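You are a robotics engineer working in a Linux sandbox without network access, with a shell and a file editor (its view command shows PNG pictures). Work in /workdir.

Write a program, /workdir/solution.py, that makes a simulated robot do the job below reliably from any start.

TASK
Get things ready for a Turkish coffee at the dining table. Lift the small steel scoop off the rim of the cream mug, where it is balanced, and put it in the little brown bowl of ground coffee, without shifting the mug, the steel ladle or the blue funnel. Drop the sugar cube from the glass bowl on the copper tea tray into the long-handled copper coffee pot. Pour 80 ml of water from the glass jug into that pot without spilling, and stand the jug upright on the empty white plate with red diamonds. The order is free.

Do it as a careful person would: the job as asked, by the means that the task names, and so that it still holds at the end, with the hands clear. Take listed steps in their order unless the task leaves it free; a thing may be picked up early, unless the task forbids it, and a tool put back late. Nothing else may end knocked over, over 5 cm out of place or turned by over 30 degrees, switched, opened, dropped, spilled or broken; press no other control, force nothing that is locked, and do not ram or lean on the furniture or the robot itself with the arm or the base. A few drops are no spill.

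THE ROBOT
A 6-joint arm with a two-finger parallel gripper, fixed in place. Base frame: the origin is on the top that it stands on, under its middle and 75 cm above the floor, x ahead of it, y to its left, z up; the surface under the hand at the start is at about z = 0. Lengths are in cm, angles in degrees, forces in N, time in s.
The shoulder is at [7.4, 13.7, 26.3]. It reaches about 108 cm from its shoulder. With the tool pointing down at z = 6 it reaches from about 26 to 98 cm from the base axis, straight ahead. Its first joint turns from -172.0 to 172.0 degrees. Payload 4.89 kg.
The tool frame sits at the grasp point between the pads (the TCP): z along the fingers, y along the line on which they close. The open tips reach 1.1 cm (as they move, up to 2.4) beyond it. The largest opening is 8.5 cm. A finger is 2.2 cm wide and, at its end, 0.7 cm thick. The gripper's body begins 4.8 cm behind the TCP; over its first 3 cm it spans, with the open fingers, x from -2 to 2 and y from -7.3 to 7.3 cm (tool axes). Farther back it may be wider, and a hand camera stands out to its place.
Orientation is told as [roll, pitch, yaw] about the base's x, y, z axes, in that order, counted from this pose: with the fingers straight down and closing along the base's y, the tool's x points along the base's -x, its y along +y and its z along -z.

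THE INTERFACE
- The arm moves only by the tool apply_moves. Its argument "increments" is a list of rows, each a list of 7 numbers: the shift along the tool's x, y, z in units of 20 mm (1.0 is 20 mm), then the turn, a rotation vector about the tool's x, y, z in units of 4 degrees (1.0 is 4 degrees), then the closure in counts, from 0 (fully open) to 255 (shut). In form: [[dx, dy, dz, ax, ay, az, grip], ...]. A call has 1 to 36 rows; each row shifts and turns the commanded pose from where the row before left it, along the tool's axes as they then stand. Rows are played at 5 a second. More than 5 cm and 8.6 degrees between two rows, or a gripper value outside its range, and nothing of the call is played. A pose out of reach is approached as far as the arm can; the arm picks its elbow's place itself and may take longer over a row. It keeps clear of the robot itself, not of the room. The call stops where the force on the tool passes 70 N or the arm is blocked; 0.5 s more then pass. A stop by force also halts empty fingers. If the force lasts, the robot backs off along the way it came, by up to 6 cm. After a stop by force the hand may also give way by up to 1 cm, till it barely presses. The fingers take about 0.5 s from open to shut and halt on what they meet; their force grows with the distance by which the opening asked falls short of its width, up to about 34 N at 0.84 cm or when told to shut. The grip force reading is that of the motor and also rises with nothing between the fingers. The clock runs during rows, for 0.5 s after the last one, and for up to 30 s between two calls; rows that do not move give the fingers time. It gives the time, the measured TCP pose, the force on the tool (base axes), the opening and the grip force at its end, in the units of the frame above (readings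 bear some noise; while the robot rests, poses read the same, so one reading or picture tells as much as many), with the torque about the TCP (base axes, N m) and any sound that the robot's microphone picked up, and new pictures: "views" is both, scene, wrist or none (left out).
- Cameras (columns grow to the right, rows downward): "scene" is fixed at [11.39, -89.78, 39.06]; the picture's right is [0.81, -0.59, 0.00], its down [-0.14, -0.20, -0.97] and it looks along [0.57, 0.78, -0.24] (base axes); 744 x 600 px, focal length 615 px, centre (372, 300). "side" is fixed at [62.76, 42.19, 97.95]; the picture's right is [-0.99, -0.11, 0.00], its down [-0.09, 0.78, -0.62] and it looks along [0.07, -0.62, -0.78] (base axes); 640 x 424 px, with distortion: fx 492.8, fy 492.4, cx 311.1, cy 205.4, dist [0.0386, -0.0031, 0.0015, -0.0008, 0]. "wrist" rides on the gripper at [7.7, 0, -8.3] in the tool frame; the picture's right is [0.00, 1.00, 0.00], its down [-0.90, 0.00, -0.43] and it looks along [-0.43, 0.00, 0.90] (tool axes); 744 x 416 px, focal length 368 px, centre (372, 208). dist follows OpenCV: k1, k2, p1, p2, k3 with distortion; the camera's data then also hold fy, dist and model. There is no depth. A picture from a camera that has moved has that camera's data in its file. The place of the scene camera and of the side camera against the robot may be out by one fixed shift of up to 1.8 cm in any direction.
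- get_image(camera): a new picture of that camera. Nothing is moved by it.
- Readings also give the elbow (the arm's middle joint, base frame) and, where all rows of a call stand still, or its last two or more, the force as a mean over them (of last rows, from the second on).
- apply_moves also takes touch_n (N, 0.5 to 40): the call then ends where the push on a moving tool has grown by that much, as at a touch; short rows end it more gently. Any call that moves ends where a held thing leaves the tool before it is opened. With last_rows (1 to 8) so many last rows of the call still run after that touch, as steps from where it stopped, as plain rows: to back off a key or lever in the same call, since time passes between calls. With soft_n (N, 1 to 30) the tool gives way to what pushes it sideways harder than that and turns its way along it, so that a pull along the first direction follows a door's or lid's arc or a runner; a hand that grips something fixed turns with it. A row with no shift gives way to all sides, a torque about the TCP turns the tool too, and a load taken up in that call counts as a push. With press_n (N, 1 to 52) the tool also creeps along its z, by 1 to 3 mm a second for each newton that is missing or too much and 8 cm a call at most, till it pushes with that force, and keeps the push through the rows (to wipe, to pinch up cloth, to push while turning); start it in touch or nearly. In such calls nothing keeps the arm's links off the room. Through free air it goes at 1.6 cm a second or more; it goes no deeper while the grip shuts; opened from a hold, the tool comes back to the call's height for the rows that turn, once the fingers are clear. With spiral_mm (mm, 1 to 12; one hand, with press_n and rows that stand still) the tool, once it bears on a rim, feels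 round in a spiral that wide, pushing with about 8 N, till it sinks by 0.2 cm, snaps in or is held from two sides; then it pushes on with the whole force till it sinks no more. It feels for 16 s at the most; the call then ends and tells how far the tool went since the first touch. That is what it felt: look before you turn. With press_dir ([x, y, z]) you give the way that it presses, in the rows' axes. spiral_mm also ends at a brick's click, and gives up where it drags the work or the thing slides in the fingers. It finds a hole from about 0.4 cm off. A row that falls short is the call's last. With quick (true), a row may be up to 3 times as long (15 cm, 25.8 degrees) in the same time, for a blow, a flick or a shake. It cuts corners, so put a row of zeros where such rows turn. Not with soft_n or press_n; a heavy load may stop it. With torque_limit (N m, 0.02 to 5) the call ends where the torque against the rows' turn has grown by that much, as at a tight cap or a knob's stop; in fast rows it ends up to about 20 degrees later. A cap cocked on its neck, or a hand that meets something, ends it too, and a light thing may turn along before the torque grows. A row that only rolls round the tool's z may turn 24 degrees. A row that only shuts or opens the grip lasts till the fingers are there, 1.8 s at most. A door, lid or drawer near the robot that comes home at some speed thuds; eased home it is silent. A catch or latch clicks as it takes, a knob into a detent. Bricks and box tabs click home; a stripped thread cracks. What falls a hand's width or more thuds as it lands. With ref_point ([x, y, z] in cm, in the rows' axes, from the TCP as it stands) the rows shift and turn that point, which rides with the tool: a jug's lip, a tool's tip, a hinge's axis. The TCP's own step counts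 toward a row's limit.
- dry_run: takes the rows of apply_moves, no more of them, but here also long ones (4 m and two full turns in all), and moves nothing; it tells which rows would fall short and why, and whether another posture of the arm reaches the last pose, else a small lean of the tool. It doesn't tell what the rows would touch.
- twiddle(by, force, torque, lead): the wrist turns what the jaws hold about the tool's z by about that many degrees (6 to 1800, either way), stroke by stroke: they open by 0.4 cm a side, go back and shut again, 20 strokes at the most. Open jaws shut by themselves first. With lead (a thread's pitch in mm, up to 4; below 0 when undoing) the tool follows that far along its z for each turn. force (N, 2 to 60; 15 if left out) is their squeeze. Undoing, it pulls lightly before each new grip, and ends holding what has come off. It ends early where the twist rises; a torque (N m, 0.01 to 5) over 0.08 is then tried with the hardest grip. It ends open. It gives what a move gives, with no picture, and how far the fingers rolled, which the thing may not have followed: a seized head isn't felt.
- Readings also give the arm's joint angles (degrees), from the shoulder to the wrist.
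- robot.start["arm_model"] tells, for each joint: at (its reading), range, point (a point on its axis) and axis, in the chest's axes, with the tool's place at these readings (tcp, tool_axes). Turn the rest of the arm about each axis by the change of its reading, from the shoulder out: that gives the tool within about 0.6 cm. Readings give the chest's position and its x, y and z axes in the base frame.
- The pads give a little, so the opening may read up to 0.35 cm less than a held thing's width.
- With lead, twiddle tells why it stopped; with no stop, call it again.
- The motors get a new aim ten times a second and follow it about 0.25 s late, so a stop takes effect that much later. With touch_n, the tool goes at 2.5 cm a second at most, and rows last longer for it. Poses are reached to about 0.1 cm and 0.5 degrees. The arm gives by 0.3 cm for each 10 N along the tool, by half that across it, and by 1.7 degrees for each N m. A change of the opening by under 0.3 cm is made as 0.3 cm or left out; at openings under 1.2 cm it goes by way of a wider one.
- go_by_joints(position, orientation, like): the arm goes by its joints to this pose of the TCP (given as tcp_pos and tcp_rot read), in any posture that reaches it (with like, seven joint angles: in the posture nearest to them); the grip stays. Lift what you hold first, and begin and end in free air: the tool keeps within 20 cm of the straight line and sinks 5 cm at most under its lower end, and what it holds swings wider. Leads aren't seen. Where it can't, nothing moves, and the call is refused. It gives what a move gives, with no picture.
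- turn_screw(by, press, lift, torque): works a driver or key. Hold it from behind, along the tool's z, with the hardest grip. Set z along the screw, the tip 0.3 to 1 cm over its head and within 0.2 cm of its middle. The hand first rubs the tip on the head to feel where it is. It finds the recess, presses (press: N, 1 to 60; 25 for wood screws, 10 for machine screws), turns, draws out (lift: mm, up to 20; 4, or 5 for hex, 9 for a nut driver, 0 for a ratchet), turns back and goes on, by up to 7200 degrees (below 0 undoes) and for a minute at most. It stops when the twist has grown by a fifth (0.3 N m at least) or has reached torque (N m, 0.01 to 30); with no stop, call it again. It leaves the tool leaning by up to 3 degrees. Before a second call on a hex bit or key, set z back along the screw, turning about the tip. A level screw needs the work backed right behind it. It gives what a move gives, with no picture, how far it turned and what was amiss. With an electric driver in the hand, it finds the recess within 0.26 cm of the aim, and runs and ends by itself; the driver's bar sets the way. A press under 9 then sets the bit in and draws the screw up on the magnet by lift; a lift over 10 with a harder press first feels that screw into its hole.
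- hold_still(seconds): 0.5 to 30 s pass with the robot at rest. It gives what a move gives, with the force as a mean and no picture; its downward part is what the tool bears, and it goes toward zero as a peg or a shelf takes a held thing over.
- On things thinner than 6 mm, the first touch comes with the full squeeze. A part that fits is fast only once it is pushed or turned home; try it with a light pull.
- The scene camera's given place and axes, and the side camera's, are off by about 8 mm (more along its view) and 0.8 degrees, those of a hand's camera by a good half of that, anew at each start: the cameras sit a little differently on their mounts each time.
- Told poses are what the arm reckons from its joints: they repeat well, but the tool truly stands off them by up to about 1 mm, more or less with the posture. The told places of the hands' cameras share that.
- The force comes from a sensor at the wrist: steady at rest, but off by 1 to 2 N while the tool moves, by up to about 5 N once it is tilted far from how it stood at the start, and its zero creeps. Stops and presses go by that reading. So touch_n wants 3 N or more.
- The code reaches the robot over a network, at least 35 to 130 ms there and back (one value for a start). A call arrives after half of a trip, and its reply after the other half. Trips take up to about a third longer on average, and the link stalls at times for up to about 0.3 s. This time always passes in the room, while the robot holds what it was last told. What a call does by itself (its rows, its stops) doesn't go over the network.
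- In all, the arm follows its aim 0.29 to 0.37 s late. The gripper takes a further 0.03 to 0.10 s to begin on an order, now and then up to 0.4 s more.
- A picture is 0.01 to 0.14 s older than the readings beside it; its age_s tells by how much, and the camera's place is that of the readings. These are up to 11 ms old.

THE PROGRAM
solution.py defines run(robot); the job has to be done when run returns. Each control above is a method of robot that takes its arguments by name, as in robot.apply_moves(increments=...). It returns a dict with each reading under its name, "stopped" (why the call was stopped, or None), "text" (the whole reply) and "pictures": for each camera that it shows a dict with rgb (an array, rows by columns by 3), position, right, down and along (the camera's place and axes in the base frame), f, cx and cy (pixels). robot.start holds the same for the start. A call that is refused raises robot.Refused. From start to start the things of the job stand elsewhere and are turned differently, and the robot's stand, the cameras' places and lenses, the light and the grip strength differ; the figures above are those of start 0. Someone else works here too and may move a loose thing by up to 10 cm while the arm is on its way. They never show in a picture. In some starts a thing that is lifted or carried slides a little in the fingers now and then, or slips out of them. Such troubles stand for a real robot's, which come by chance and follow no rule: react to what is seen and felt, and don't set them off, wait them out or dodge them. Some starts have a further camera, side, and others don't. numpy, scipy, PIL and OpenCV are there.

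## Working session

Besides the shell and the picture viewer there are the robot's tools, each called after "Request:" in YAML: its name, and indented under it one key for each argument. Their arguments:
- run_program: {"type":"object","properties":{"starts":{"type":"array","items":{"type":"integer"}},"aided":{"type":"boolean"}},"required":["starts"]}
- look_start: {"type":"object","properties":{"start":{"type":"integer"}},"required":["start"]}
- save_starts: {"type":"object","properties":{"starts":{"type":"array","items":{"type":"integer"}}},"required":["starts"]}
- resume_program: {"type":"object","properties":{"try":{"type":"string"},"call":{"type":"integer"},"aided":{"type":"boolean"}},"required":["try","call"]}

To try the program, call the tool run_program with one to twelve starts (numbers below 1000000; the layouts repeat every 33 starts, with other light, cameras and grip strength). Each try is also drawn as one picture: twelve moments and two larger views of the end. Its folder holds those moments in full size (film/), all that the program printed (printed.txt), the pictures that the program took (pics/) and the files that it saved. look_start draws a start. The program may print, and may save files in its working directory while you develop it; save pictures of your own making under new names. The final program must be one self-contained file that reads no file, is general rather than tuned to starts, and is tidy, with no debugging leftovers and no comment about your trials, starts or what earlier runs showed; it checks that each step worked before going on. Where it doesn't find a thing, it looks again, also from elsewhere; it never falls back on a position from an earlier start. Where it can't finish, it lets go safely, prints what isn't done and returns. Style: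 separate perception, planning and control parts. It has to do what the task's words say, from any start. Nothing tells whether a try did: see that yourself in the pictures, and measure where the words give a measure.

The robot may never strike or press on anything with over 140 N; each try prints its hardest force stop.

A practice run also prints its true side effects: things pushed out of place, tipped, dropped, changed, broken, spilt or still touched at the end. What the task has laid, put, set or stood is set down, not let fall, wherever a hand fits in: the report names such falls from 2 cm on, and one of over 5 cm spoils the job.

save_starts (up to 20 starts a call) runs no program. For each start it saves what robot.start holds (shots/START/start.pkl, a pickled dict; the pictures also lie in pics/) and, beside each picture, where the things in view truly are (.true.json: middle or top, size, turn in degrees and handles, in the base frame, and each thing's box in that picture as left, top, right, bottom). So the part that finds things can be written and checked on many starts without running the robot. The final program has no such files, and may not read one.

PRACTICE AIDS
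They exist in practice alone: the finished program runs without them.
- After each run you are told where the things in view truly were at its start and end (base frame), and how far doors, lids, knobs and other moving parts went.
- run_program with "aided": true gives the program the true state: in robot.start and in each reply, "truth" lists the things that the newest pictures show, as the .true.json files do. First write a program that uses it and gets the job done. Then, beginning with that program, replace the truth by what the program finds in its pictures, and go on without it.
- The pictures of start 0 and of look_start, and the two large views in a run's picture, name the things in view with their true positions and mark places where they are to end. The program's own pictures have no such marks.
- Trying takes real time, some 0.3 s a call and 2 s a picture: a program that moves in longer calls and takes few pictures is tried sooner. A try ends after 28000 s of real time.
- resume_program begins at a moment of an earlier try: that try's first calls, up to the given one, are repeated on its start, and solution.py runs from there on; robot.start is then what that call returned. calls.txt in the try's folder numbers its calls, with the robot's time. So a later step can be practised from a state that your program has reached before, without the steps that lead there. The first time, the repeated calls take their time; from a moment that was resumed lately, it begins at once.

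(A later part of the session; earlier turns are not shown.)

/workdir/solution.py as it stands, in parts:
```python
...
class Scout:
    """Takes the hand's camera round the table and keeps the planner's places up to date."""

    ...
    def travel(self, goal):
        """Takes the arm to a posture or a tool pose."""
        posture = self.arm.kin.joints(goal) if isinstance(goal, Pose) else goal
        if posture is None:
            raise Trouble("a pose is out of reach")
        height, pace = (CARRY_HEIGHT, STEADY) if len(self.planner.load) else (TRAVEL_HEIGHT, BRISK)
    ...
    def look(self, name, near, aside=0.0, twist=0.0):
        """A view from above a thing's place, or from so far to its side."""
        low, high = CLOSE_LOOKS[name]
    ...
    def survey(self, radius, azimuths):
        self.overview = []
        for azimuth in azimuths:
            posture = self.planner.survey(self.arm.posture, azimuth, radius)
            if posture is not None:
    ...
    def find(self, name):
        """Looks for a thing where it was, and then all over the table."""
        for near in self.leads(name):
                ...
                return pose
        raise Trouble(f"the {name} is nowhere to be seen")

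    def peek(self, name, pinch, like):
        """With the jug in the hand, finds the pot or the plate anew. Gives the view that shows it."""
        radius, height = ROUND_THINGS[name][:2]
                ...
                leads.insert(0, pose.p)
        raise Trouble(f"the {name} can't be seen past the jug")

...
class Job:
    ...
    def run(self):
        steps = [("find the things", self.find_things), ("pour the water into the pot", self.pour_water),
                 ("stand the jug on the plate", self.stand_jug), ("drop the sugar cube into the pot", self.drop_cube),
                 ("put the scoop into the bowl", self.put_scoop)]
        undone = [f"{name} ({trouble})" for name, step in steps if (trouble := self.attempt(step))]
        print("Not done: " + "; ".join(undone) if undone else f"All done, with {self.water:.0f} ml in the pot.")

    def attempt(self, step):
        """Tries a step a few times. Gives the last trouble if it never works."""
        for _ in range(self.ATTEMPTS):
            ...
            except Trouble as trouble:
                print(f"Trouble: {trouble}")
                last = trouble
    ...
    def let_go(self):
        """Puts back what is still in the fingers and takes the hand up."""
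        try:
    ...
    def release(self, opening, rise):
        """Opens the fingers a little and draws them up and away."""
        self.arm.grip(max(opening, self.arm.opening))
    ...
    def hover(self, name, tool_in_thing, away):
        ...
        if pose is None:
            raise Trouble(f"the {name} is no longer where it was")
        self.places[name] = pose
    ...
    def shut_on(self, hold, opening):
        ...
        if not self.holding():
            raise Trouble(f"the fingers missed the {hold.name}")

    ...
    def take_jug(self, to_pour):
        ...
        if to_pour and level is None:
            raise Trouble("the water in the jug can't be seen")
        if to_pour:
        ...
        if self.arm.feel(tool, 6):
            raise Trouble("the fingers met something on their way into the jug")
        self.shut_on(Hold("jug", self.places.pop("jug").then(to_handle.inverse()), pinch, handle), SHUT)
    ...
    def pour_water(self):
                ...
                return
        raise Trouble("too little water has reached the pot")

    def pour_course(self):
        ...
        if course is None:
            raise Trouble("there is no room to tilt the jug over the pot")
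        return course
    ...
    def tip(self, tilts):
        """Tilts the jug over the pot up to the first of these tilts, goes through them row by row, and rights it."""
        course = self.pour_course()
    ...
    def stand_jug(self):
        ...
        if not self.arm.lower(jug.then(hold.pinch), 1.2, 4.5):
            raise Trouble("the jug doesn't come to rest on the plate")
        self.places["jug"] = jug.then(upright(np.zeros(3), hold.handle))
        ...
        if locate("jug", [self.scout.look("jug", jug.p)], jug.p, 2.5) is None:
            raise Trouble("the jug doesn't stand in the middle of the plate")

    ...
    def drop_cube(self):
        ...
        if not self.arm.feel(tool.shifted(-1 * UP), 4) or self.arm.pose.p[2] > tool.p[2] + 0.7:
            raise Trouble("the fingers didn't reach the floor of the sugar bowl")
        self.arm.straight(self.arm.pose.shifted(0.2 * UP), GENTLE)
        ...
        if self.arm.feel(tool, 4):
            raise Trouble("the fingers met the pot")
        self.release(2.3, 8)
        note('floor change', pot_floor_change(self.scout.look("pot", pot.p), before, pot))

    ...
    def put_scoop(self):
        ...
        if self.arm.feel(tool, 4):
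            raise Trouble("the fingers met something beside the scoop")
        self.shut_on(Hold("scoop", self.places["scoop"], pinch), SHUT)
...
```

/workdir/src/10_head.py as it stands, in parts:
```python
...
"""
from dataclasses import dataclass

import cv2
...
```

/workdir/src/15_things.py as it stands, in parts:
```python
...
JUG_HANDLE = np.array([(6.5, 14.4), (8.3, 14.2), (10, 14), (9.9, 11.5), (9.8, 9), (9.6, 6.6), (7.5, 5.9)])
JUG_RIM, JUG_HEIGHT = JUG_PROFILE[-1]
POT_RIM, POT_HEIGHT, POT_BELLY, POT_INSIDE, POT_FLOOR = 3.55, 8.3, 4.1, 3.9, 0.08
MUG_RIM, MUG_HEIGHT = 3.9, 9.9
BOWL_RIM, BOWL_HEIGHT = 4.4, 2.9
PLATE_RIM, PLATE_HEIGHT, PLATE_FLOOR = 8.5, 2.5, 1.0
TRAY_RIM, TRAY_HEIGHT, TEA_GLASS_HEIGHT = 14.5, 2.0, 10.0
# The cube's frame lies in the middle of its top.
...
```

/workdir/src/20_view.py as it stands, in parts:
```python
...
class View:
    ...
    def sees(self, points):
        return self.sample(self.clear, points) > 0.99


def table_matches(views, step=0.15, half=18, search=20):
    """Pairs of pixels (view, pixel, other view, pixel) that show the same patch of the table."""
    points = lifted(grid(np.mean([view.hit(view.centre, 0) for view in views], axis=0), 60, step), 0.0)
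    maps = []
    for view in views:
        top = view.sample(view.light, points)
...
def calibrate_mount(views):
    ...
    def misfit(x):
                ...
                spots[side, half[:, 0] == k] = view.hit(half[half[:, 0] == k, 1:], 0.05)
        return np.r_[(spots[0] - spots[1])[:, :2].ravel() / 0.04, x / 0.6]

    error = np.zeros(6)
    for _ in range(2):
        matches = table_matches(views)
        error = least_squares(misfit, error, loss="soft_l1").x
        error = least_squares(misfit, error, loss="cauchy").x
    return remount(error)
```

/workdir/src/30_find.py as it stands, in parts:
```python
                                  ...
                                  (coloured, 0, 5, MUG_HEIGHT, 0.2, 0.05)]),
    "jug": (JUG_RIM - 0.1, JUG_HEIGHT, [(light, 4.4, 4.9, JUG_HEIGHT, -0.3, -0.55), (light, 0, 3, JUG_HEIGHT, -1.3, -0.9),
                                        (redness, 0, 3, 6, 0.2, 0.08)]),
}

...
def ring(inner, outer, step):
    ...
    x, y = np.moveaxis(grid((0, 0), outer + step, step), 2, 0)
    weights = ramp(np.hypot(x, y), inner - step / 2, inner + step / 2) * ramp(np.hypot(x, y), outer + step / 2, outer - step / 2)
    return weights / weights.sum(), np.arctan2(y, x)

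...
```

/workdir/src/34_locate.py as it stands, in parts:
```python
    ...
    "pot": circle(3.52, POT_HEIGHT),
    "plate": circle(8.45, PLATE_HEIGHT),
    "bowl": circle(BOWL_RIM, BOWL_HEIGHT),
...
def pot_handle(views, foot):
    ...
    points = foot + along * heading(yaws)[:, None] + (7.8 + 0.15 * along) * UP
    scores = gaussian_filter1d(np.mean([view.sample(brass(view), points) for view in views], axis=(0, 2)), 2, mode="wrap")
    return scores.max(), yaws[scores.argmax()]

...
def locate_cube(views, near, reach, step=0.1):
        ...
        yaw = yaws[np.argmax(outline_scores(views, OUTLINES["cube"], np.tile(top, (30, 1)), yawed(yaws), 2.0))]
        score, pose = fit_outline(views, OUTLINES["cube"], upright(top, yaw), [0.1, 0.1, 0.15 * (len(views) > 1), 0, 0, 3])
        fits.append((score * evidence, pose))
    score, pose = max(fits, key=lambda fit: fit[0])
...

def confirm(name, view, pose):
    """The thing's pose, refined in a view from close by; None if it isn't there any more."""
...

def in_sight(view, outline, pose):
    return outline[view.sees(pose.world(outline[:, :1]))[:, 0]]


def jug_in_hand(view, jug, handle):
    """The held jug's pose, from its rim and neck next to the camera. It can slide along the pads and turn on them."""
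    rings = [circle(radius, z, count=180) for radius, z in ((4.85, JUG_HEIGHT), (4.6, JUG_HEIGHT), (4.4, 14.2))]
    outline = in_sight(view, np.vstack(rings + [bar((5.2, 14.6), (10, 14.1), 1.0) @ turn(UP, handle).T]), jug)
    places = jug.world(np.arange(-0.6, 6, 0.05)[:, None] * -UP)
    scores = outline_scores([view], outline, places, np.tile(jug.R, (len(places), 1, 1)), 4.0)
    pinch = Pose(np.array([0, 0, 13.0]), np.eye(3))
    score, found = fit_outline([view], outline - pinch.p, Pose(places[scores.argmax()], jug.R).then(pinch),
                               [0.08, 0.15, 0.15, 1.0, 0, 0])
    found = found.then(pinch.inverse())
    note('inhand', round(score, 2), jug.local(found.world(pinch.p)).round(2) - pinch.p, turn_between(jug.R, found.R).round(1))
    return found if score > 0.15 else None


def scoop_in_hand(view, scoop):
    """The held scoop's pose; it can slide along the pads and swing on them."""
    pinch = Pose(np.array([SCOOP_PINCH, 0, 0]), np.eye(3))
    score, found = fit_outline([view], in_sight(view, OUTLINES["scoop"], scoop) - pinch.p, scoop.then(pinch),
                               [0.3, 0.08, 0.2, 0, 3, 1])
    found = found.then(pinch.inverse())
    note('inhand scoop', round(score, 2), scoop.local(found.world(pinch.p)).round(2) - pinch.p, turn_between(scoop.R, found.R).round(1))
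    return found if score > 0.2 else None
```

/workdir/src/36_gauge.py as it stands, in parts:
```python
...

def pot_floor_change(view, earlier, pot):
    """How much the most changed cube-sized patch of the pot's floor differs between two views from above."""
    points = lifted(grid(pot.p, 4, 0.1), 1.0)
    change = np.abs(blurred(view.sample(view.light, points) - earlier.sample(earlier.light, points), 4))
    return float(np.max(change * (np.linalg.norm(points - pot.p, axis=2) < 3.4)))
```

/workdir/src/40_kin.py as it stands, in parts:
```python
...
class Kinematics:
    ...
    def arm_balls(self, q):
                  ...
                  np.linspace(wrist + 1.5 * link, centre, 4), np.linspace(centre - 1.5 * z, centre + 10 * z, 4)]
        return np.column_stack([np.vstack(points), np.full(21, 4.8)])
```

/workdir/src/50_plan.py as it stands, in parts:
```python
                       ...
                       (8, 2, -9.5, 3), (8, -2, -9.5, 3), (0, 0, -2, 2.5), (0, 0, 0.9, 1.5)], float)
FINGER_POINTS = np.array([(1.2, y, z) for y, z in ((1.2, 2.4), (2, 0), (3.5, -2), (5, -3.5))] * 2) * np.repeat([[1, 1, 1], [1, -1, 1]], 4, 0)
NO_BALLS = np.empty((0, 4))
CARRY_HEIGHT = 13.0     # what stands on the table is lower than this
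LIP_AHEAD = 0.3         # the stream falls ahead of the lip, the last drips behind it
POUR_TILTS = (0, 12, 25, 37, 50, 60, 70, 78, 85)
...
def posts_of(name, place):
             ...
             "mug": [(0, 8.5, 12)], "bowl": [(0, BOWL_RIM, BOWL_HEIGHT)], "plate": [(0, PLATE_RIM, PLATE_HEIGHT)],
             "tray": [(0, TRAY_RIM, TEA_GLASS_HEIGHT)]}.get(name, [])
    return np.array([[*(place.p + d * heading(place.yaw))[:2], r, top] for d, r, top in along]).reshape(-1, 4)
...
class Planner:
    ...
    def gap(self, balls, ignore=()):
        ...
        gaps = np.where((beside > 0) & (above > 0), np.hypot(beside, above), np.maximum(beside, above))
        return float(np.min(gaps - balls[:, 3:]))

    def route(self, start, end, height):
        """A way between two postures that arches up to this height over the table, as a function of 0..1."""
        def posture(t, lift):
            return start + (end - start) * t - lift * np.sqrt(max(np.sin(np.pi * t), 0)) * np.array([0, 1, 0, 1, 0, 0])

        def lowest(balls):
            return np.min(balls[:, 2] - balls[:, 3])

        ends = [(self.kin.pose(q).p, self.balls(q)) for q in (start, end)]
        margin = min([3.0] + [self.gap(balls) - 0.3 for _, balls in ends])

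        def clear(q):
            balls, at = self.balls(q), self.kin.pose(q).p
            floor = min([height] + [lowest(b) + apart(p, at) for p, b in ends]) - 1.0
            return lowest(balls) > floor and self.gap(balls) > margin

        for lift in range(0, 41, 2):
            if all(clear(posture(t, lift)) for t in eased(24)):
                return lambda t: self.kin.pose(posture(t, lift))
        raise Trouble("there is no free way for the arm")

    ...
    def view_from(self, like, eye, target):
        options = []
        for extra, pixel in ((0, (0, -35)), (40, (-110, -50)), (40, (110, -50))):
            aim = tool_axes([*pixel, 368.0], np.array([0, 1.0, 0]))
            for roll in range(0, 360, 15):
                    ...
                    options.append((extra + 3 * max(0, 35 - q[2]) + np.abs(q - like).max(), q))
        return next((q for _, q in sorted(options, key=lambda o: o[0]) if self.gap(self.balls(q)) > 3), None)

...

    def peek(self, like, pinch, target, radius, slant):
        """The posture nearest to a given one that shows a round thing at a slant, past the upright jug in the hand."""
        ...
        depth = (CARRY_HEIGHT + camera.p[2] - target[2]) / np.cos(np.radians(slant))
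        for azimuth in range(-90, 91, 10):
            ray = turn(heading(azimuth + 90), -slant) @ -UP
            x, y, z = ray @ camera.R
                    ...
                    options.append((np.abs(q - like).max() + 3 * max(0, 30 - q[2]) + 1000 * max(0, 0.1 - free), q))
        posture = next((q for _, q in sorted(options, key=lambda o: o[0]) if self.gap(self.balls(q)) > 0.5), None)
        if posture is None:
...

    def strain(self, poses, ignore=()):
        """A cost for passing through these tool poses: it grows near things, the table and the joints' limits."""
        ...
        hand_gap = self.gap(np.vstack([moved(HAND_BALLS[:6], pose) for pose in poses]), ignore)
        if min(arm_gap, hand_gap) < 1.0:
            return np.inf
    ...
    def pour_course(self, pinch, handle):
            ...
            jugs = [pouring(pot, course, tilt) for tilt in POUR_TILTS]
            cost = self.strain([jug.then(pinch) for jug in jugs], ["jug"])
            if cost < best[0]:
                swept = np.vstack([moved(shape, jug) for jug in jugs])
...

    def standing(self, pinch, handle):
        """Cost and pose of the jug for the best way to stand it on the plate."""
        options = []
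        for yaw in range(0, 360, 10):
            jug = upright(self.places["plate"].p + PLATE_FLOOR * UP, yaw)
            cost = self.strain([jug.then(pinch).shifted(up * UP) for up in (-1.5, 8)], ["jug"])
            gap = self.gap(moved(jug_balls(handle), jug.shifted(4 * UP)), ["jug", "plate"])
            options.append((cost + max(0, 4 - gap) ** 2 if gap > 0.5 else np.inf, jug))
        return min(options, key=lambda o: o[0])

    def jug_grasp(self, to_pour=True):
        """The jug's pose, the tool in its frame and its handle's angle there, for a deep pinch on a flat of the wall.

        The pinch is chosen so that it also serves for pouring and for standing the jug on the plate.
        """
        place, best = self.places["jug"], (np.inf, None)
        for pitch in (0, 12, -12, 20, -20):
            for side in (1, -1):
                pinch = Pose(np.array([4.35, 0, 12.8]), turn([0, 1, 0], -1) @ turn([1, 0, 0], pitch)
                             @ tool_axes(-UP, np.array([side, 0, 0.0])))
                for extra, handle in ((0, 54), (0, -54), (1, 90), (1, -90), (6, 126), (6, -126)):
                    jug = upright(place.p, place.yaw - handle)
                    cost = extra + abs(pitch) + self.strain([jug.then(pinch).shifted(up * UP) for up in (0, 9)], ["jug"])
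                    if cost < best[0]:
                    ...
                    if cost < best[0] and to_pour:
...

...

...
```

```bash
cd /workdir; cp -r src /tmp/src_017; python3 - <<'E'
def sub(path, old, new):
    s=open(path).read(); assert s.count(old)==1, (path, s.count(old), old[:60]); open(path,'w').write(s.replace(old,new))

sub('src/10_head.py','from dataclasses import dataclass\n','from copy import copy\nfrom dataclasses import dataclass\n')
sub('src/15_things.py','JUG_RIM, JUG_HEIGHT = JUG_PROFILE[-1]\n','JUG_RIM, JUG_HEIGHT = JUG_PROFILE[-1]\nJUG_PINCH = np.array([4.35, 0, 12.8])\n')
sub('src/15_things.py','TRAY_RIM, TRAY_HEIGHT,','MILL_RIM, MILL_HEIGHT = 5.0, 16.9\nTRAY_RIM, TRAY_HEIGHT,')
sub('src/20_view.py','''        return self.sample(self.clear, points) > 0.99
''','''        return self.sample(self.clear, points) > 0.99

    def through(self, clear):
        """The same view with another part of it counted as clear."""
        other = copy(self)
        other.clear = clear
        return other
''')
sub('src/20_view.py','''        return np.r_[(spots[0] - spots[1])[:, :2].ravel() / 0.04, x / 0.6]

    error = np.zeros(6)
    for _ in range(2):
        matches = table_matches(views)
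        error = least_squares(misfit, error, loss="soft_l1").x
        error = least_squares(misfit, error, loss="cauchy").x
    return remount(error)
''','''        gaps = (spots[0] - spots[1])[:, :2].ravel() / noise
        return np.r_[np.sign(gaps) * np.sqrt(np.log1p(gaps ** 2)), x / 0.6]

    error = np.zeros(6)
    for noises in ((0.4, 0.12), (0.04,)):
        matches = table_matches(views)
        for noise in noises:
            error = least_squares(misfit, error, bounds=(-2.5, 2.5), x_scale=0.1).x
    return remount(error)
''')
sub('src/30_find.py','''    "jug": (JUG_RIM - 0.1, JUG_HEIGHT, [(light, 4.4, 4.9, JUG_HEIGHT, -0.3, -0.55), (light, 0, 3, JUG_HEIGHT, -1.3, -0.9),
                                        (redness, 0, 3, 6, 0.2, 0.08)]),
''','''    "jug": (JUG_RIM - 0.1, JUG_HEIGHT, [(light, 4.4, 4.9, JUG_HEIGHT, -0.3, -0.55), (redness, 0, 3, 6, 0.2, 0.08),
                                        (light, 0, 3, JUG_HEIGHT, -1.3, -0.9)]),
    "mill": (MILL_RIM, MILL_HEIGHT, [(brass, 3, 5, 16, 0.1, 0.4)]),
''')
sub('src/30_find.py','''    weights = ramp(np.hypot(x, y), inner - step / 2, inner + step / 2) * ramp(np.hypot(x, y), outer + step / 2, outer - step / 2)
''','''    radius = np.hypot(x, y)
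    weights = ramp(radius - inner, -step / 2, step / 2) * ramp(outer - radius, -step / 2, step / 2)
''')
s=open('src/34_locate.py').read()
s=s[:s.index('def confirm(')]+'''def in_sight(view, outline, pose):
    return outline[view.sees(pose.world(outline[:, :1]))[:, 0]]


def confirm(name, view, pose):
    """The thing's pose, refined in a view from close by; None if it isn't there any more."""
    outline = in_sight(view, OUTLINES[name], pose)
    if len(outline) < 0.15 * len(OUTLINES[name]):
        return None
    turning = 1.5 if name in ("cube", "scoop") else 0
    score, found = fit_outline([view], outline, pose, [0.2, 0.2, 0, 0, 0, turning])
    note('confirm', name, round(score, 2), pose.local(found.p).round(2), round(len(outline) / len(OUTLINES[name]), 2))
    return found if score > 0.27 and apart(found.p, pose.p) < 0.8 else None


def scoop_in_bowl(view, scoop, bowl):
    """Whether the scoop lies about as it was laid, with its cup in the bowl."""
    score, found = fit_outline([view], OUTLINES["scoop"], scoop, [0.5, 0.5, 0.2, 0, 3, 5])
    note('scoop in bowl', round(score, 2), (found.world([SCOOP_CUP, 0, 0]) - bowl.p).round(2), turn_between(scoop.R, found.R).round())
    return score > 0.25 and apart(found.world([SCOOP_CUP, 0, 0]), bowl.p) < BOWL_RIM - SCOOP_CUP_RIM


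def slid(slide, lean):
    """Where a jug that has slid down and tipped in the fingers lies in the frame that it had before."""
    R = turn([0, 1, 0], -lean)
    return Pose(JUG_PINCH - R @ JUG_PINCH - slide * UP, R)


def silhouette(view, jug):
    """The strokes that bound the jug's body in a view."""
    rings = np.vstack([circle(radius, z, count=160) for radius, z in JUG_PROFILE])
    return rings[cv2.convexHull(view.pixels(jug.world(rings[:, 0])).astype(np.float32), returnPoints=False).ravel()]


def past_jug(view, jug):
    """The view without the part that the jug in the hand covers."""
    corners = view.pixels(jug.world(silhouette(view, jug)[:, 0])).astype(np.int32)
    return view.through(cv2.erode(cv2.fillConvexPoly(view.clear.copy(), corners, 0), np.ones((15, 15))))


def jug_slide(view, jug):
    """How far the held jug has slid and tipped from where it was gripped, or None if it isn't seen.

    Its rim, next to the camera, tells the slide. The outline of its foot tells when it has tipped much.
    """
    view, pads = view.through(np.ones_like(view.clear)), upright(JUG_PINCH)
    rim = np.vstack([circle(radius, JUG_HEIGHT, count=160) for radius in (4.87, 4.63)])
    slides = np.arange(-0.7, 4.5, 0.05)
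    guesses = [jug.then(slid(slide, np.interp(slide, [0, 1.2, 2.5], [0, 1.5, 8]))) for slide in slides]
    scores = [outline_scores([view], in_sight(view, rim, guess), guess.p[None], guess.R[None]) for guess in guesses]
    fits = []
    for _, (k,) in peaks(np.array(scores), np.arange(len(slides)).reshape(-1, 1, 1), 3, 12):
        body = silhouette(view, guesses[k])
        outline = np.vstack([in_sight(view, rim, guesses[k]), body[body[:, 0, 2] < 6]])
        fits.append(fit_outline([view], outline - pads.p, guesses[k].then(pads), [0.15, 0.15, 0.2, 1.2, 2, 0]))
    score, found = max(fits, key=lambda fit: fit[0])
    slide, lean = JUG_PINCH[2] + 0.1 - jug.local(found.p)[2], -turn_between(jug.R, found.R)[1]
    note('slide', round(score, 2), round(slide, 2), 'lean', round(lean, 1))
    return (slide, lean if lean > 3.5 else 1.3 * slide) if score > 0.2 else None
'''
s=s.replace('''    scores = gaussian_filter1d(np.mean([view.sample(brass(view), points) for view in views], axis=(0, 2)), 2, mode="wrap")
''','''    scores = np.mean([view.sample(brass(view), points) for view in views], axis=(0, 2))
    scores = gaussian_filter1d(scores, 2, mode="wrap")
''').replace('''        score, pose = fit_outline(views, OUTLINES["cube"], upright(top, yaw), [0.1, 0.1, 0.15 * (len(views) > 1), 0, 0, 3])
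''','''        doubt = [0.1, 0.1, 0.15 if len(views) > 1 else 0, 0, 0, 3]
        score, pose = fit_outline(views, OUTLINES["cube"], upright(top, yaw), doubt)
''').replace('circle(8.45, PLATE_HEIGHT)','circle(8.45, PLATE_HEIGHT, count=96)')
open('src/34_locate.py','w').write(s)

sub('src/40_kin.py','''        return np.column_stack([np.vstack(points), np.full(21, 4.8)])
''','''        return np.column_stack([np.vstack(points), np.full(21, 4.8)])

    def trunk_balls(self, q):
        """Balls that cover the column, the shoulder and the upper arm."""
        elbow, _, side = self.chain(q)[:3]
        points = np.vstack([np.linspace(at_height(self.base, 6), self.base, 5),
                            np.linspace(self.base, elbow, 9) + self.offset * side])
        return np.column_stack([points, np.r_[np.full(5, 9.5), np.full(9, 7.5)]])
''')
p='src/50_plan.py'
sub(p,'''FINGER_POINTS = np.array([(1.2, y, z) for y, z in ((1.2, 2.4), (2, 0), (3.5, -2), (5, -3.5))] * 2) * np.repeat([[1, 1, 1], [1, -1, 1]], 4, 0)
''','''FINGER_POINTS = np.array([(1.2, side * y, z) for y, z in ((1.2, 2.4), (2, 0), (3.5, -2), (5, -3.5)) for side in (1, -1)])
CUBE_BALLS = np.array([(0, 0, -0.5, 1.2)])
SCOOP_BALLS = np.array([(SCOOP_CUP, 0, 0, SCOOP_CUP_RIM), (0, 0, 0, 1), (SCOOP_END, 0, 0, 1)])
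''')
sub(p,'''             "tray": [(0, TRAY_RIM, TEA_GLASS_HEIGHT)]}''','''             "tray": [(0, TRAY_RIM, TEA_GLASS_HEIGHT)], "mill": [(0, 9.5, 24)]}''')
sub(p,'''        return float(np.min(gaps - balls[:, 3:]))
''','''        return float(np.min(gaps - balls[:, 3:]))

    def gap_to_self(self, q, load):
        """The least distance of the hand and a load from the robot's trunk."""
        hand, trunk = moved(np.vstack([HAND_BALLS, load]), self.kin.pose(q)), self.kin.trunk_balls(q)
        return float(np.min(np.linalg.norm(hand[:, None, :3] - trunk[:, :3], axis=2) - hand[:, 3:] - trunk[:, 3]))

    def room(self, q):
        return min(self.gap(self.balls(q)), self.gap_to_self(q, self.load))
''')
sub(p,'''            return start + (end - start) * t - lift * np.sqrt(max(np.sin(np.pi * t), 0)) * np.array([0, 1, 0, 1, 0, 0])
''','''            q = start + (end - start) * t
            unfold = ramp(q[2], 90, 150)
            return q - lift * np.sqrt(max(np.sin(np.pi * t), 0)) * np.array([0, 1, unfold, 1 + unfold, 0, 0])
''')
sub(p,'''        margin = min([3.0] + [self.gap(balls) - 0.3 for _, balls in ends])

        def clear(q):
            balls, at = self.balls(q), self.kin.pose(q).p
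            floor = min([height] + [lowest(b) + apart(p, at) for p, b in ends]) - 1.0
            return lowest(balls) > floor and self.gap(balls) > margin

        for lift in range(0, 41, 2):
            if all(clear(posture(t, lift)) for t in eased(24)):
                return lambda t: self.kin.pose(posture(t, lift))
''','''        margin = min(3.0, self.room(start) - 0.3, self.room(end) - 0.3)

        def clear(q, slope):
            at = self.kin.pose(q).p
            floor = min([height] + [lowest(balls) + slope * apart(p, at) for p, balls in ends]) - 1.0
            return lowest(self.balls(q)) > floor and self.room(q) > margin

        for slope in (1.0, 0.3):
            for lift in range(0, 41, 2):
                if all(clear(posture(t, lift), slope) for t in eased(24)):
                    return lambda t: self.kin.pose(posture(t, lift))
''')
sub(p,'''        for extra, pixel in ((0, (0, -35)), (40, (-110, -50)), (40, (110, -50))):
''','''        aims = ((0, (-160, -40)), (0, (160, -40))) if len(self.load) else ((0, (0, -35)), (40, (-110, -50)), (40, (110, -50)))
        for extra, pixel in aims:
''')
sub(p,'''if self.gap(self.balls(q)) > 3), None)''','''if self.room(q) > 3), None)''')
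sub(p,'''    def peek(self, like, pinch, target, radius, slant):''','''    def peek(self, like, pinch, target, radius, slant, azimuths):''')
sub(p,'''        for azimuth in range(-90, 91, 10):
            ray''','''        for azimuth in azimuths:
            ray''')
sub(p,'''if self.gap(self.balls(q)) > 0.5), None)''','''if self.room(q) > 1.5), None)''')
sub(p,'''    def strain(self, poses, ignore=()):''','''    def strain(self, poses, ignore=(), load=NO_BALLS):''')
sub(p,'''        if min(arm_gap, hand_gap) < 1.0:''','''        hand_gap = min([hand_gap] + [self.gap_to_self(q, load) for q in postures])
        if min(arm_gap, hand_gap) < 1.0:''')
sub(p,'''            cost = self.strain([jug.then(pinch) for jug in jugs], ["jug"])
''','''            cost = self.strain([jug.then(pinch) for jug in jugs], ["jug"], moved(shape, pinch.inverse()))
''')
s=open(p).read()
a=s.index('    def standing(self'); b=s.index('    def cheapest(')
s=s[:a]+'''    def standing(self, pinch, handle):
        """Cost and pose, in the plate's frame, for the best way to stand the jug there."""
        plate, shape, options = self.places["plate"], jug_balls(handle), []
        for short in (0, 0.5, 1.0):
            for yaw in range(0, 360, 10):
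                jug = upright(plate.p + PLATE_FLOOR * UP + short * unit(at_height(self.kin.base - plate.p, 0)), yaw)
                tool = jug.then(pinch)
                cost = self.strain([tool, tool.shifted(JUG_LIFT * UP)], ["jug"], moved(shape, pinch.inverse()))
                if np.isfinite(cost):
                    gap = self.gap(moved(shape, jug.shifted(4 * UP)), ["jug", "plate"])
                    cost += 10 * short + max(0, 4 - gap) ** 2 if gap > 0.5 else np.inf
                options.append((cost, plate.inverse().then(jug)))
            if np.isfinite([cost for cost, _ in options]).any():
                break
        return min(options, key=lambda o: o[0])

    def jug_grasp(self, to_pour):
        """The tool in the jug's frame and its handle's angle there, for a deep pinch on a flat of the wall.

        The pinch is chosen so that it also serves for pouring and for standing the jug on the plate.
        """
        place, best = self.places["jug"], (np.inf, None)
        for pitch in (0, 7, -7, 13, -13):
            for side in (1, -1):
                R = turn([0, 1, 0], -1) @ turn([1, 0, 0], pitch) @ tool_axes(-UP, np.array([side, 0, 0.0]))
                pinch = Pose(JUG_PINCH - 0.5 * (UP + R[:, 2]), R)
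                for extra, handle in ((0, 54), (0, -54), (1, 90), (1, -90), (6, 126), (6, -126)):
                    tool = upright(place.p, place.yaw - handle).then(pinch)
                    cost = extra + abs(pitch) + self.strain([tool, tool.shifted(JUG_LIFT * UP)], ["jug"])
                    if cost < best[0]:
                        cost += self.standing(pinch, handle)[0]
                    if cost < best[0] and to_pour:
                        cost += self.pour_course(pinch, handle)[0]
                    if cost < best[0]:
                        best = cost, (pinch, handle)
        return self.cheapest([best], "the jug")

'''+s[b:]
s=s.replace('''LIP_AHEAD = 0.3''','''JUG_LIFT = 8.0          # takes the fingers out of the jug
LIP_AHEAD = 0.3''')
a=s.index('    def cube_drop(self'); b=s.index('    def scoop_grasp(')
s=s[:a]+'''    def cube_drop(self, like, pinch):
        """The cube in the pot's frame, just inside its mouth."""
        options = []
        for yaw in range(0, 360, 15):
            cube = upright((POT_HEIGHT - 0.9) * UP, yaw)
            tool = self.places["pot"].then(cube).then(pinch)
            options.append((self.strain([tool, tool.shifted(8 * UP)]) + self.detour(like, tool), cube))
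        return self.cheapest(options, "the pot")

'''+s[b:]
open(p,'w').write(s)
E
cat > src/60_arm.py <<'E'


# ======================================================================================================================
# Control
# ======================================================================================================================

BRISK, STEADY, GENTLE, FEELING = (4.5, 8.0), (3.0, 6.0), (1.5, 4.0), (0.6, 2.0)     # cm and degrees a row
OPEN, SHUT = 8.5, 0.0


def paced(way, pace):
    """Stretches of poses along a way, each from rest to rest and short enough for one call."""
    marks = eased(40)
    poses = [way(0.0)] + [way(t) for t in marks]
    rows = np.cumsum([0] + [max(np.linalg.norm(b.p - a.p) / pace[0], np.linalg.norm(turn_between(a.R, b.R)) / pace[1],
                                1e-6) for a, b in zip(poses, poses[1:])])
    count = int(rows[-1] / 22) + 1
    shares = eased(int(rows[-1] / count * np.pi / 2) + 1)
    return [[way(t) for t in np.interp((k + shares) / count * rows[-1], rows, np.r_[0, marks])] for k in range(count)]


class Arm:
    """Turns poses into the robot's calls and keeps its newest readings."""

    def __init__(self, robot, kinematics):
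        self.robot, self.kin = robot, kinematics
        self.reading = robot.start
        self.opening = OPEN

    @property
    def pose(self):
        return Pose(np.array(self.reading["tcp_pos"], float),
                    Rotation.from_euler("xyz", self.reading["tcp_rot"], degrees=True).as_matrix() @ TOOL_DOWN)

    @property
    def posture(self):
        return self.kin.joints(self.pose, strict=False)

    @property
    def width(self):
        return self.reading["gripper_width"]

    def play(self, poses, **options):
        """One call through these poses. Tells why it stopped short, or None."""
        counts = float(np.interp(self.opening, [0, 3.47, 4.16, 8.5], [255, 150, 130, 0]))
        rows = [[*(a.local(b.p) / 2).tolist(), *(turn_between(a.R, b.R) / 4).tolist(), counts]
                for a, b in zip([self.pose] + poses, poses)]
        try:
            self.reading = self.robot.apply_moves(increments=rows, views="none", **options)
        except self.robot.Refused as refusal:
            raise Trouble(f"a move was refused: {refusal}") from refusal
        note_miss(self, poses)
        if not self.reading["stopped"] and np.linalg.norm(self.pose.p - poses[-1].p) > 1.5:
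            return "the arm fell short of its aim"
        return self.reading["stopped"]

    def move_rows(self, poses):
        stop = self.play(poses)
        if stop:
            raise Trouble(stop)

    def move(self, way, pace):
        for poses in paced(way, pace):
            self.move_rows(poses)

    def straight(self, pose, pace=STEADY):
        self.move(between(self.pose, pose), pace)

    def feel(self, pose, force):
        """Goes straight toward the pose till it meets this force. Tells whether it did."""
        return any(self.play(poses, touch_n=force) for poses in paced(between(self.pose, pose), FEELING))

    def lower(self, pose, doubt, force):
        """Goes down to the pose in small steps, within a doubt of its height, till the load rests with this force."""
        self.straight(pose.shifted(doubt * UP), GENTLE)
        hanging = self.lift()
        for height in np.arange(doubt - 0.25, -doubt, -0.25):
            if self.play([pose.shifted(height * UP)]) or self.reading["contact_force"][2] - hanging > force:
                return True
        return False

    def grip(self, opening):
        self.opening = opening
        self.play([self.pose] * 3)

    def lift(self):
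        """The mean upward force on the tool over a short rest."""
        self.reading = self.robot.hold_still(seconds=0.5)
        return self.reading["mean force"][2]

    def picture(self):
        return dict(self.robot.get_image(camera="wrist")["pictures"]["wrist"], opening=self.width)
E
cat > src/70_job.py <<'E'


# ======================================================================================================================
# The job
# ======================================================================================================================

TRAVEL_HEIGHT = 26.0
SURVEYS = [(66, (27, 9, -9, -27, -45)), (54, (-70, -50, -32, -14, 4, 22, 40, 60))]      # radius, azimuths
# The height of what the camera aims at, and the camera's height over it.
CLOSE_LOOKS = {"jug": (15, 24), "pot": (7, 24), "scoop": (10, 22), "cube": (2, 21), "bowl": (2, 26), "plate": (2, 32),
               "tray": (2, 40)}
PEEK_SLANTS = {"pot": 31, "plate": 42}
ALL_SIDES = range(-180, 180, 10)
MOVED_AT_MOST = 13.0


class Scout:
    """Takes the hand's camera round the table and keeps the planner's places up to date."""

    def __init__(self, arm, planner):
        self.arm, self.planner, self.places = arm, planner, planner.places
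        self.mount = upright(np.zeros(3))
        self.overview, self.closeups = [], []

    def travel(self, goal):
        """Takes the arm to a posture or a tool pose."""
        posture = self.arm.kin.joints(goal) if isinstance(goal, Pose) else goal
        if posture is None:
            raise Trouble("a pose is out of reach")
        height, pace = (CARRY_HEIGHT, STEADY) if len(self.planner.load) else (TRAVEL_HEIGHT, BRISK)
        self.arm.move(self.planner.route(self.arm.posture, posture, height), pace)

    def view(self):
        return View(self.arm.picture(), self.mount)

    def look(self, name, near, aside=0.0, twist=0.0):
        """A view from above a thing's place, or from so far to its side."""
        low, high = CLOSE_LOOKS[name]
        target = at_height(near, low)
        eye = target + high * UP + aside * heading(bearing(near - self.arm.kin.base) + 90)
        like = self.arm.posture
        like[5] -= twist * np.sign(like[5])
        self.travel(self.planner.view(like, eye, target))
        return self.view()

    def survey(self, radius, azimuths):
        self.overview = []
        for azimuth in azimuths:
            posture = self.planner.survey(self.arm.posture, azimuth, radius)
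            if posture is not None:
                self.travel(posture)
                self.overview.append(self.view())

    def calibrate(self):
        """Surveys the table and finds the camera's true mount from that and from a few lower, rolled views."""
        self.survey(*SURVEYS[0])
        near = (self.candidates("bowl") + [np.array([65.0, 0, 0])])[0]
        views = [self.look("tray", near, aside, twist) for aside, twist in ((-8, 0), (8, 100), (0, 100))]
        self.mount = calibrate_mount(self.overview + views)

    def candidates(self, name):
        """Places where the newest survey makes a thing likely, the likeliest first."""
        found = sightings({"scoop": "mug", "cube": "tray"}.get(name, name), self.overview,
                          at_height(self.arm.kin.base, 0) + [55, 0, 0], 70, 0.25)
        return [foot for evidence, foot in found if evidence > max(0.15, 0.3 * found[0][0])]

    def leads(self, name):
        if name in self.places:
            yield self.places[name].p
        else:
            yield from self.candidates(name)
        for survey in SURVEYS:
            self.survey(*survey)
            yield from self.candidates(name)

    def inspect(self, name, near):
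        """A thing's pose from close views about a lead, or None."""
        on_plate = name == "jug" and apart(near, self.places["plate"].p) < 4
        floor = PLATE_FLOOR if on_plate else 0
        near = at_height(near, floor)
        for _ in range(2):
            top = self.look(name, near)
            pose = locate(name, [top], near, MOVED_AT_MOST)
            if pose is None:
                return None
            off, near = apart(pose.p, near), at_height(pose.p, floor)
            if off < 4:
                break
        if name in ("plate", "tray", "bowl"):
            return pose
        self.closeups = [top] + [self.look(name, near, aside) for aside in ((10, -10) if name == "jug" else (10,))]
        return locate(name, self.closeups, near, 3)

    def find(self, name):
        """Looks for a thing where it was, and then all over the table."""
        for near in self.leads(name):
            pose = self.inspect(name, near)
            if pose is not None:
                self.places[name] = pose
                if name == "scoop":
                    self.places["mug"] = pose.then(SCOOP_ON_MUG.inverse())
                return pose
        raise Trouble(f"the {name} is nowhere to be seen")

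    def peek(self, name, pinch, like, sides=ALL_SIDES):
        """With the jug in the hand, finds the pot or the plate anew. Gives the view that shows it."""
        radius, height = ROUND_THINGS[name][:2]
        last = self.places[name].p
        leads = [last] + [last + 8 * heading(angle) for angle in (0, 120, 240)]
        for _ in range(6):
            if not leads:
                break
            lead = leads.pop(0)
            self.travel(self.planner.peek(like, pinch, lead + height * UP, radius, PEEK_SLANTS[name], sides))
            view = self.view()
            free = past_jug(view, self.arm.pose.then(pinch.inverse()))
            pose = confirm(name, free, self.places[name]) or locate(name, [free], last, MOVED_AT_MOST)
            if pose is not None:
                self.places[name] = pose
                if apart(pose.p, lead) < 2:
                    return view
                leads.insert(0, pose.p)
        raise Trouble(f"the {name} can't be seen past the jug")


@dataclass
class Hold:
    """A thing in the fingers: where it came from, the tool in its frame as gripped, and its handle's angle there."""
    name: str
    origin: Pose
    gripped: Pose
    handle: float = 0.0
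    slide: float = 0.0
    lean: float = 0.0

    @property
    def pinch(self):
        """The tool in the thing's frame now."""
        return slid(self.slide, self.lean).inverse().then(self.gripped)

    @property
    def balls(self):
        shape = {"jug": jug_balls(self.handle), "cube": CUBE_BALLS, "scoop": SCOOP_BALLS}[self.name]
        return moved(shape, self.pinch.inverse())


class Job:
    ATTEMPTS = 5

    def __init__(self, robot):
        kinematics = Kinematics(robot.start)
        self.places = {}
        self.arm = Arm(robot, kinematics)
        self.planner = Planner(kinematics, self.places)
        self.scout = Scout(self.arm, self.planner)
        self.hold = None
        self.spout = None
        self.empty_pot = None       # a view of the pot before the first water, and its place then
        self.water = 0.0

    def run(self):
        steps = [("find the things", self.find_things), ("pour the water into the pot", self.pour_water),
                 ("stand the jug on the plate", self.stand_jug), ("drop the sugar cube into the pot", self.drop_cube),
                 ("put the scoop into the bowl", self.put_scoop)]
        undone = [f"{name} ({trouble})" for name, step in steps if (trouble := self.attempt(step))]
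        print("Not done: " + "; ".join(undone) if undone else f"All done, with {self.water:.0f} ml in the pot.")

    def attempt(self, step):
        """Tries a step a few times. Gives the last trouble if it never works."""
        for _ in range(self.ATTEMPTS):
            try:
                return step()
            except Trouble as trouble:
                print(f"Trouble: {trouble}")
                last = trouble
                self.let_go()
        return last

    # What the steps share

    def holding(self):
        least, most = {"jug": (0.2, 1.0), "cube": (1.35, 2.4), "scoop": (0.25, 1.4)}[self.hold.name]
        return least < self.arm.width < most

    def view(self):
        """A view past what is in the hand."""
        view = self.scout.view()
        return self.follow_jug(view) if self.hold and self.hold.name == "jug" else view

    def sight(self, name, tool):
        """Goes to a tool pose near a thing. Tells whether the thing is still there, and refines its place."""
        self.scout.travel(tool)
        pose = confirm(name, self.view(), self.places[name])
        self.places[name] = pose or self.places[name]
        return pose is not None

    def reach(self, name, pinch, away):
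        """Brings the open hand that far away from its pinch on a thing. Gives the tool's pose for the pinch."""
        if not self.sight(name, self.places[name].then(pinch).shifted(away)):
            raise Trouble(f"the {name} is no longer where it was")
        return self.places[name].then(pinch)

    def shut_on(self, hold, opening):
        self.arm.grip(opening)
        self.hold, self.planner.load = hold, hold.balls
        if not self.holding():
            raise Trouble(f"the fingers missed the {hold.name}")

    def carry(self, name, plan, height):
        """Brings the held thing this high over the pose that the plan gives in another thing's frame."""
        for _ in range(3):
            rest = plan()
            there = self.sight(name, self.places[name].then(rest).then(self.hold.pinch).shifted(height * UP))
            if not self.holding():
                raise Trouble(f"the {self.hold.name} has slipped out of the fingers")
            if there:
                return self.places[name].then(rest)
            if self.hold.name == "jug":
                self.scout.peek(name, self.hold.pinch, self.arm.posture)
            else:
                self.scout.find(name)
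        raise Trouble(f"the {name} is no longer where it was")

    def set_down(self, pose):
        """Lowers the held thing to about this pose. Tells whether it came to rest."""
        doubt, force = (1.6, 4.5) if self.hold.name == "jug" else (0.9, 1.8)
        return self.arm.lower(pose.then(self.hold.pinch), doubt, force)

    def release(self, opening, rise):
        """Opens the fingers a little and draws them up and away."""
        self.arm.grip(max(opening, self.arm.opening))
        self.hold, self.planner.load = None, NO_BALLS
        self.arm.straight(self.arm.pose.shifted(rise * UP), GENTLE)
        self.arm.grip(OPEN)

    def let_go(self):
        """Puts back what is still in the fingers and takes the hand up."""
        hold = self.hold
        try:
            if hold and self.holding() and self.arm.pose.p[2] > hold.origin.then(hold.pinch).p[2] + 0.5:
                self.scout.travel(hold.origin.then(hold.pinch).shifted(JUG_LIFT * UP))
                self.view()
                self.set_down(hold.origin)
        except Trouble as trouble:
            print(f"Trouble: {trouble}")
        if hold:
            self.places[hold.name] = hold.origin.then(upright(np.zeros(3), hold.handle))
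        try:
            self.release(3.2, max(0.0, 21 - self.arm.pose.p[2]))
        except Trouble as trouble:
            print(f"Trouble: {trouble}")

    def find_things(self):
        self.scout.calibrate()
        for name in ("mill", "mug", "bowl", "tray", "plate"):
            found = self.scout.candidates(name)
            if found:
                self.places[name] = upright(found[0])
        if "plate" not in self.places:
            self.scout.find("plate")
        self.scout.find("pot")

    # The jug

    def take_jug(self, to_pour):
        place = self.scout.find("jug")
        if to_pour and self.spout is None:
            level = jug_level(self.scout.closeups[1:], place)
            if level is None:
                raise Trouble("the water in the jug can't be seen")
            self.spout = Spout(level)
        pinch, handle = self.planner.jug_grasp(to_pour)
        from_handle = upright(np.zeros(3), -handle)
        tool = self.reach("jug", from_handle.then(pinch), JUG_LIFT * UP)
        self.arm.opening = 3.5
        self.arm.straight(tool.shifted(JUG_LIFT * UP))
        self.arm.grip(3.5)
        if self.arm.feel(tool, 6):
            raise Trouble("the fingers met something on their way into the jug")
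        self.shut_on(Hold("jug", self.places.pop("jug").then(from_handle), pinch, handle), SHUT)
        self.arm.straight(tool.shifted(JUG_LIFT * UP), GENTLE)

    def follow_jug(self, view):
        """Keeps track of the jug's slides in the fingers. Gives the view without the jug."""
        hold, tool = self.hold, self.arm.pose
        slide = jug_slide(view, tool.then(hold.gripped.inverse()))
        if slide is None or not self.holding():
            raise Trouble("the jug isn't in the fingers as it should be")
        hold.slide, hold.lean = slide
        self.planner.load = hold.balls
        return past_jug(view, tool.then(hold.pinch.inverse()))

    def pour_water(self):
        self.take_jug(to_pour=True)
        for _ in range(5):
            course = self.planner.pour_course(self.hold.pinch, self.hold.handle)[1]
            if course is None:
                raise Trouble("there is no room to tilt the jug over the pot")
            self.gauge_pot(self.arm.kin.joints(self.pouring(course, 0)))
            wanted = WATER_WANTED - self.water
            if wanted < 3.5:
                return
            if self.hold.slide > 1.1:
                raise Trouble("the jug has slid too far in the fingers")
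            self.tip(course, self.spout.pulse(wanted if wanted < 45 else 0.62 * wanted))
        raise Trouble("too little water has reached the pot")

    def gauge_pot(self, like):
        """Finds the pot past the jug, always from the same side, and measures the water in it."""
        if self.empty_pot is None:
            view = self.scout.peek("pot", self.hold.pinch, like)
            self.empty_pot = view, self.places["pot"]
        else:
            earlier, place = self.empty_pot
            view = self.scout.peek("pot", self.hold.pinch, like, [bearing(place.p - earlier.pose.p)])
            water = max(self.water, pot_water(view, self.places["pot"], earlier, place) or 0)
            self.spout.learn(water - self.water)
            self.water = water
        self.follow_jug(view)

    def pouring(self, course, tilt):
        return pouring(self.places["pot"].p, course, tilt).then(self.hold.pinch)

    def tip(self, course, tilts):
        """Tilts the jug over the pot up to the first of these tilts, goes through them row by row, and rights it."""
        self.scout.travel(self.pouring(course, 0))
        self.arm.move(lambda t: self.pouring(course, tilts[0] * t), STEADY)
        before_pulse(self)
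        self.arm.move_rows([self.pouring(course, tilt) for tilt in tilts[1:]])
        self.arm.move(lambda t: self.pouring(course, tilts[-1] * (1 - t)), STEADY)

    def stand_jug(self):
        if self.hold is None:
            self.take_jug(to_pour=False)
        hold = self.hold
        jug = self.carry("plate", lambda: self.planner.cheapest([self.planner.standing(hold.pinch, hold.handle)],
                                                                "the plate"), JUG_LIFT)
        if not self.set_down(jug):
            raise Trouble("the jug doesn't come to rest on the plate")
        self.places["jug"] = jug.then(upright(np.zeros(3), hold.handle))
        self.release(3.5, JUG_LIFT)
        if locate("jug", [self.scout.look("jug", jug.p)], jug.p, 2.5) is None:
            raise Trouble("the jug doesn't stand in the middle of the plate")

    # The sugar cube

    def drop_cube(self):
        pot = self.scout.find("pot")
        before = self.scout.closeups[0]
        self.scout.find("tray")
        self.places.setdefault("cube", self.places["tray"])
        self.scout.find("cube")
        pinch = self.planner.cube_grasp(self.arm.posture)
        self.arm.opening = 2.9
        tool = self.reach("cube", pinch, 7 * UP)
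        self.arm.straight(tool.shifted(2 * UP))
        if not self.arm.feel(tool.shifted(-1 * UP), 4) or self.arm.pose.p[2] > tool.p[2] + 0.7:
            raise Trouble("the fingers didn't reach the floor of the sugar bowl")
        self.arm.straight(self.arm.pose.shifted(0.2 * UP), GENTLE)
        cube = self.places["cube"]
        self.shut_on(Hold("cube", cube, cube.inverse().then(self.arm.pose)), 1.2)
        self.arm.straight(self.arm.pose.shifted(11 * UP))
        pinch = self.hold.pinch
        tool = self.carry("pot", lambda: self.planner.cube_drop(self.arm.posture, pinch), 8).then(pinch)
        self.arm.straight(tool.shifted(3 * UP))
        if self.arm.feel(tool, 4):
            raise Trouble("the fingers met the pot")
        self.release(2.3, 8)
        change = pot_floor_change(self.scout.look("pot", self.places["pot"].p), self.places["pot"], before, pot)
        note('floor change', round(change, 2))
        if change < 0.3:
            raise Trouble("the sugar cube isn't seen in the pot")

    # The scoop

    def put_scoop(self):
        self.scout.find("bowl")
        self.scout.find("scoop")
        pinch = self.planner.scoop_grasp()
        back = -self.places["scoop"].then(pinch).R[:, 2]
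        self.arm.opening = 3.0
        tool = self.reach("scoop", pinch, 8 * back)
        self.arm.straight(tool.shifted(3 * back))
        if self.arm.feel(tool, 4):
            raise Trouble("the fingers met something beside the scoop")
        self.shut_on(Hold("scoop", self.places["scoop"], pinch), SHUT)
        self.arm.straight(tool.shifted(3 * UP), GENTLE)
        self.arm.straight(self.arm.pose.shifted(4 * back))
        scoop = self.carry("bowl", lambda: self.planner.scoop_rest(self.arm.posture, pinch), 2.5)
        if not self.set_down(scoop):
            raise Trouble("the scoop doesn't come to rest in the bowl")
        note('rests', (self.arm.pose.p - scoop.then(pinch).p).round(2))
        self.release(2.5, 9)
        if not scoop_in_bowl(self.scout.look("bowl", self.places["bowl"].p), scoop, self.places["bowl"]):
            raise Trouble("the scoop doesn't lie in the bowl")


def run(robot):
    Job(robot).run()
E
python3 - <<'E'
def sub(path, old, new):
    s=open(path).read(); assert s.count(old)==1, (path, s.count(old), old[:60]); open(path,'w').write(s.replace(old,new))
sub('/workdir/src/36_gauge.py','''def pot_floor_change(view, earlier, pot):
    """How much the most changed cube-sized patch of the pot's floor differs between two views from above."""
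    points = lifted(grid(pot.p, 4, 0.1), 1.0)
    change = np.abs(blurred(view.sample(view.light, points) - earlier.sample(earlier.light, points), 4))
    return float(np.max(change * (np.linalg.norm(points - pot.p, axis=2) < 3.4)))
''','''def pot_floor_change(view, pot, earlier, pot_earlier):
    """How much the most changed cube-sized patch of the pot's floor differs between two views from above."""
    floor = lifted(grid((0, 0), 4, 0.1), 1.0)
    change = view.sample(view.light, floor + pot.p) - earlier.sample(earlier.light, floor + pot_earlier.p)
    return float(np.max(np.abs(blurred(change, 4)) * (np.linalg.norm(floor, axis=2) < 3.4)))
''')
sub('/workdir/src/50_plan.py','''        self.onset = 67.0 - 3.15 * (level - 7.05)
''','''        self.onset = 67.0 - 3.15 * (level - 7.05)
        self.tilts = None
''')
sub('/workdir/src/50_plan.py','''        return tilts(brentq(lambda peak: self.outflow(tilts(peak), self.onset) - amount, self.onset, self.onset + 10))

    def learn(self, tilts, poured):
        onset =''','''        peak = brentq(lambda peak: self.outflow(tilts(peak), self.onset) - amount, self.onset, self.onset + 10)
        self.tilts = tilts(peak)
        return self.tilts

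    def learn(self, poured):
        """Takes note of what the last pulse poured."""
        tilts, self.tilts = self.tilts, None
        if tilts is None:
            return
        onset =''')
E
```

```text
(no output)
```

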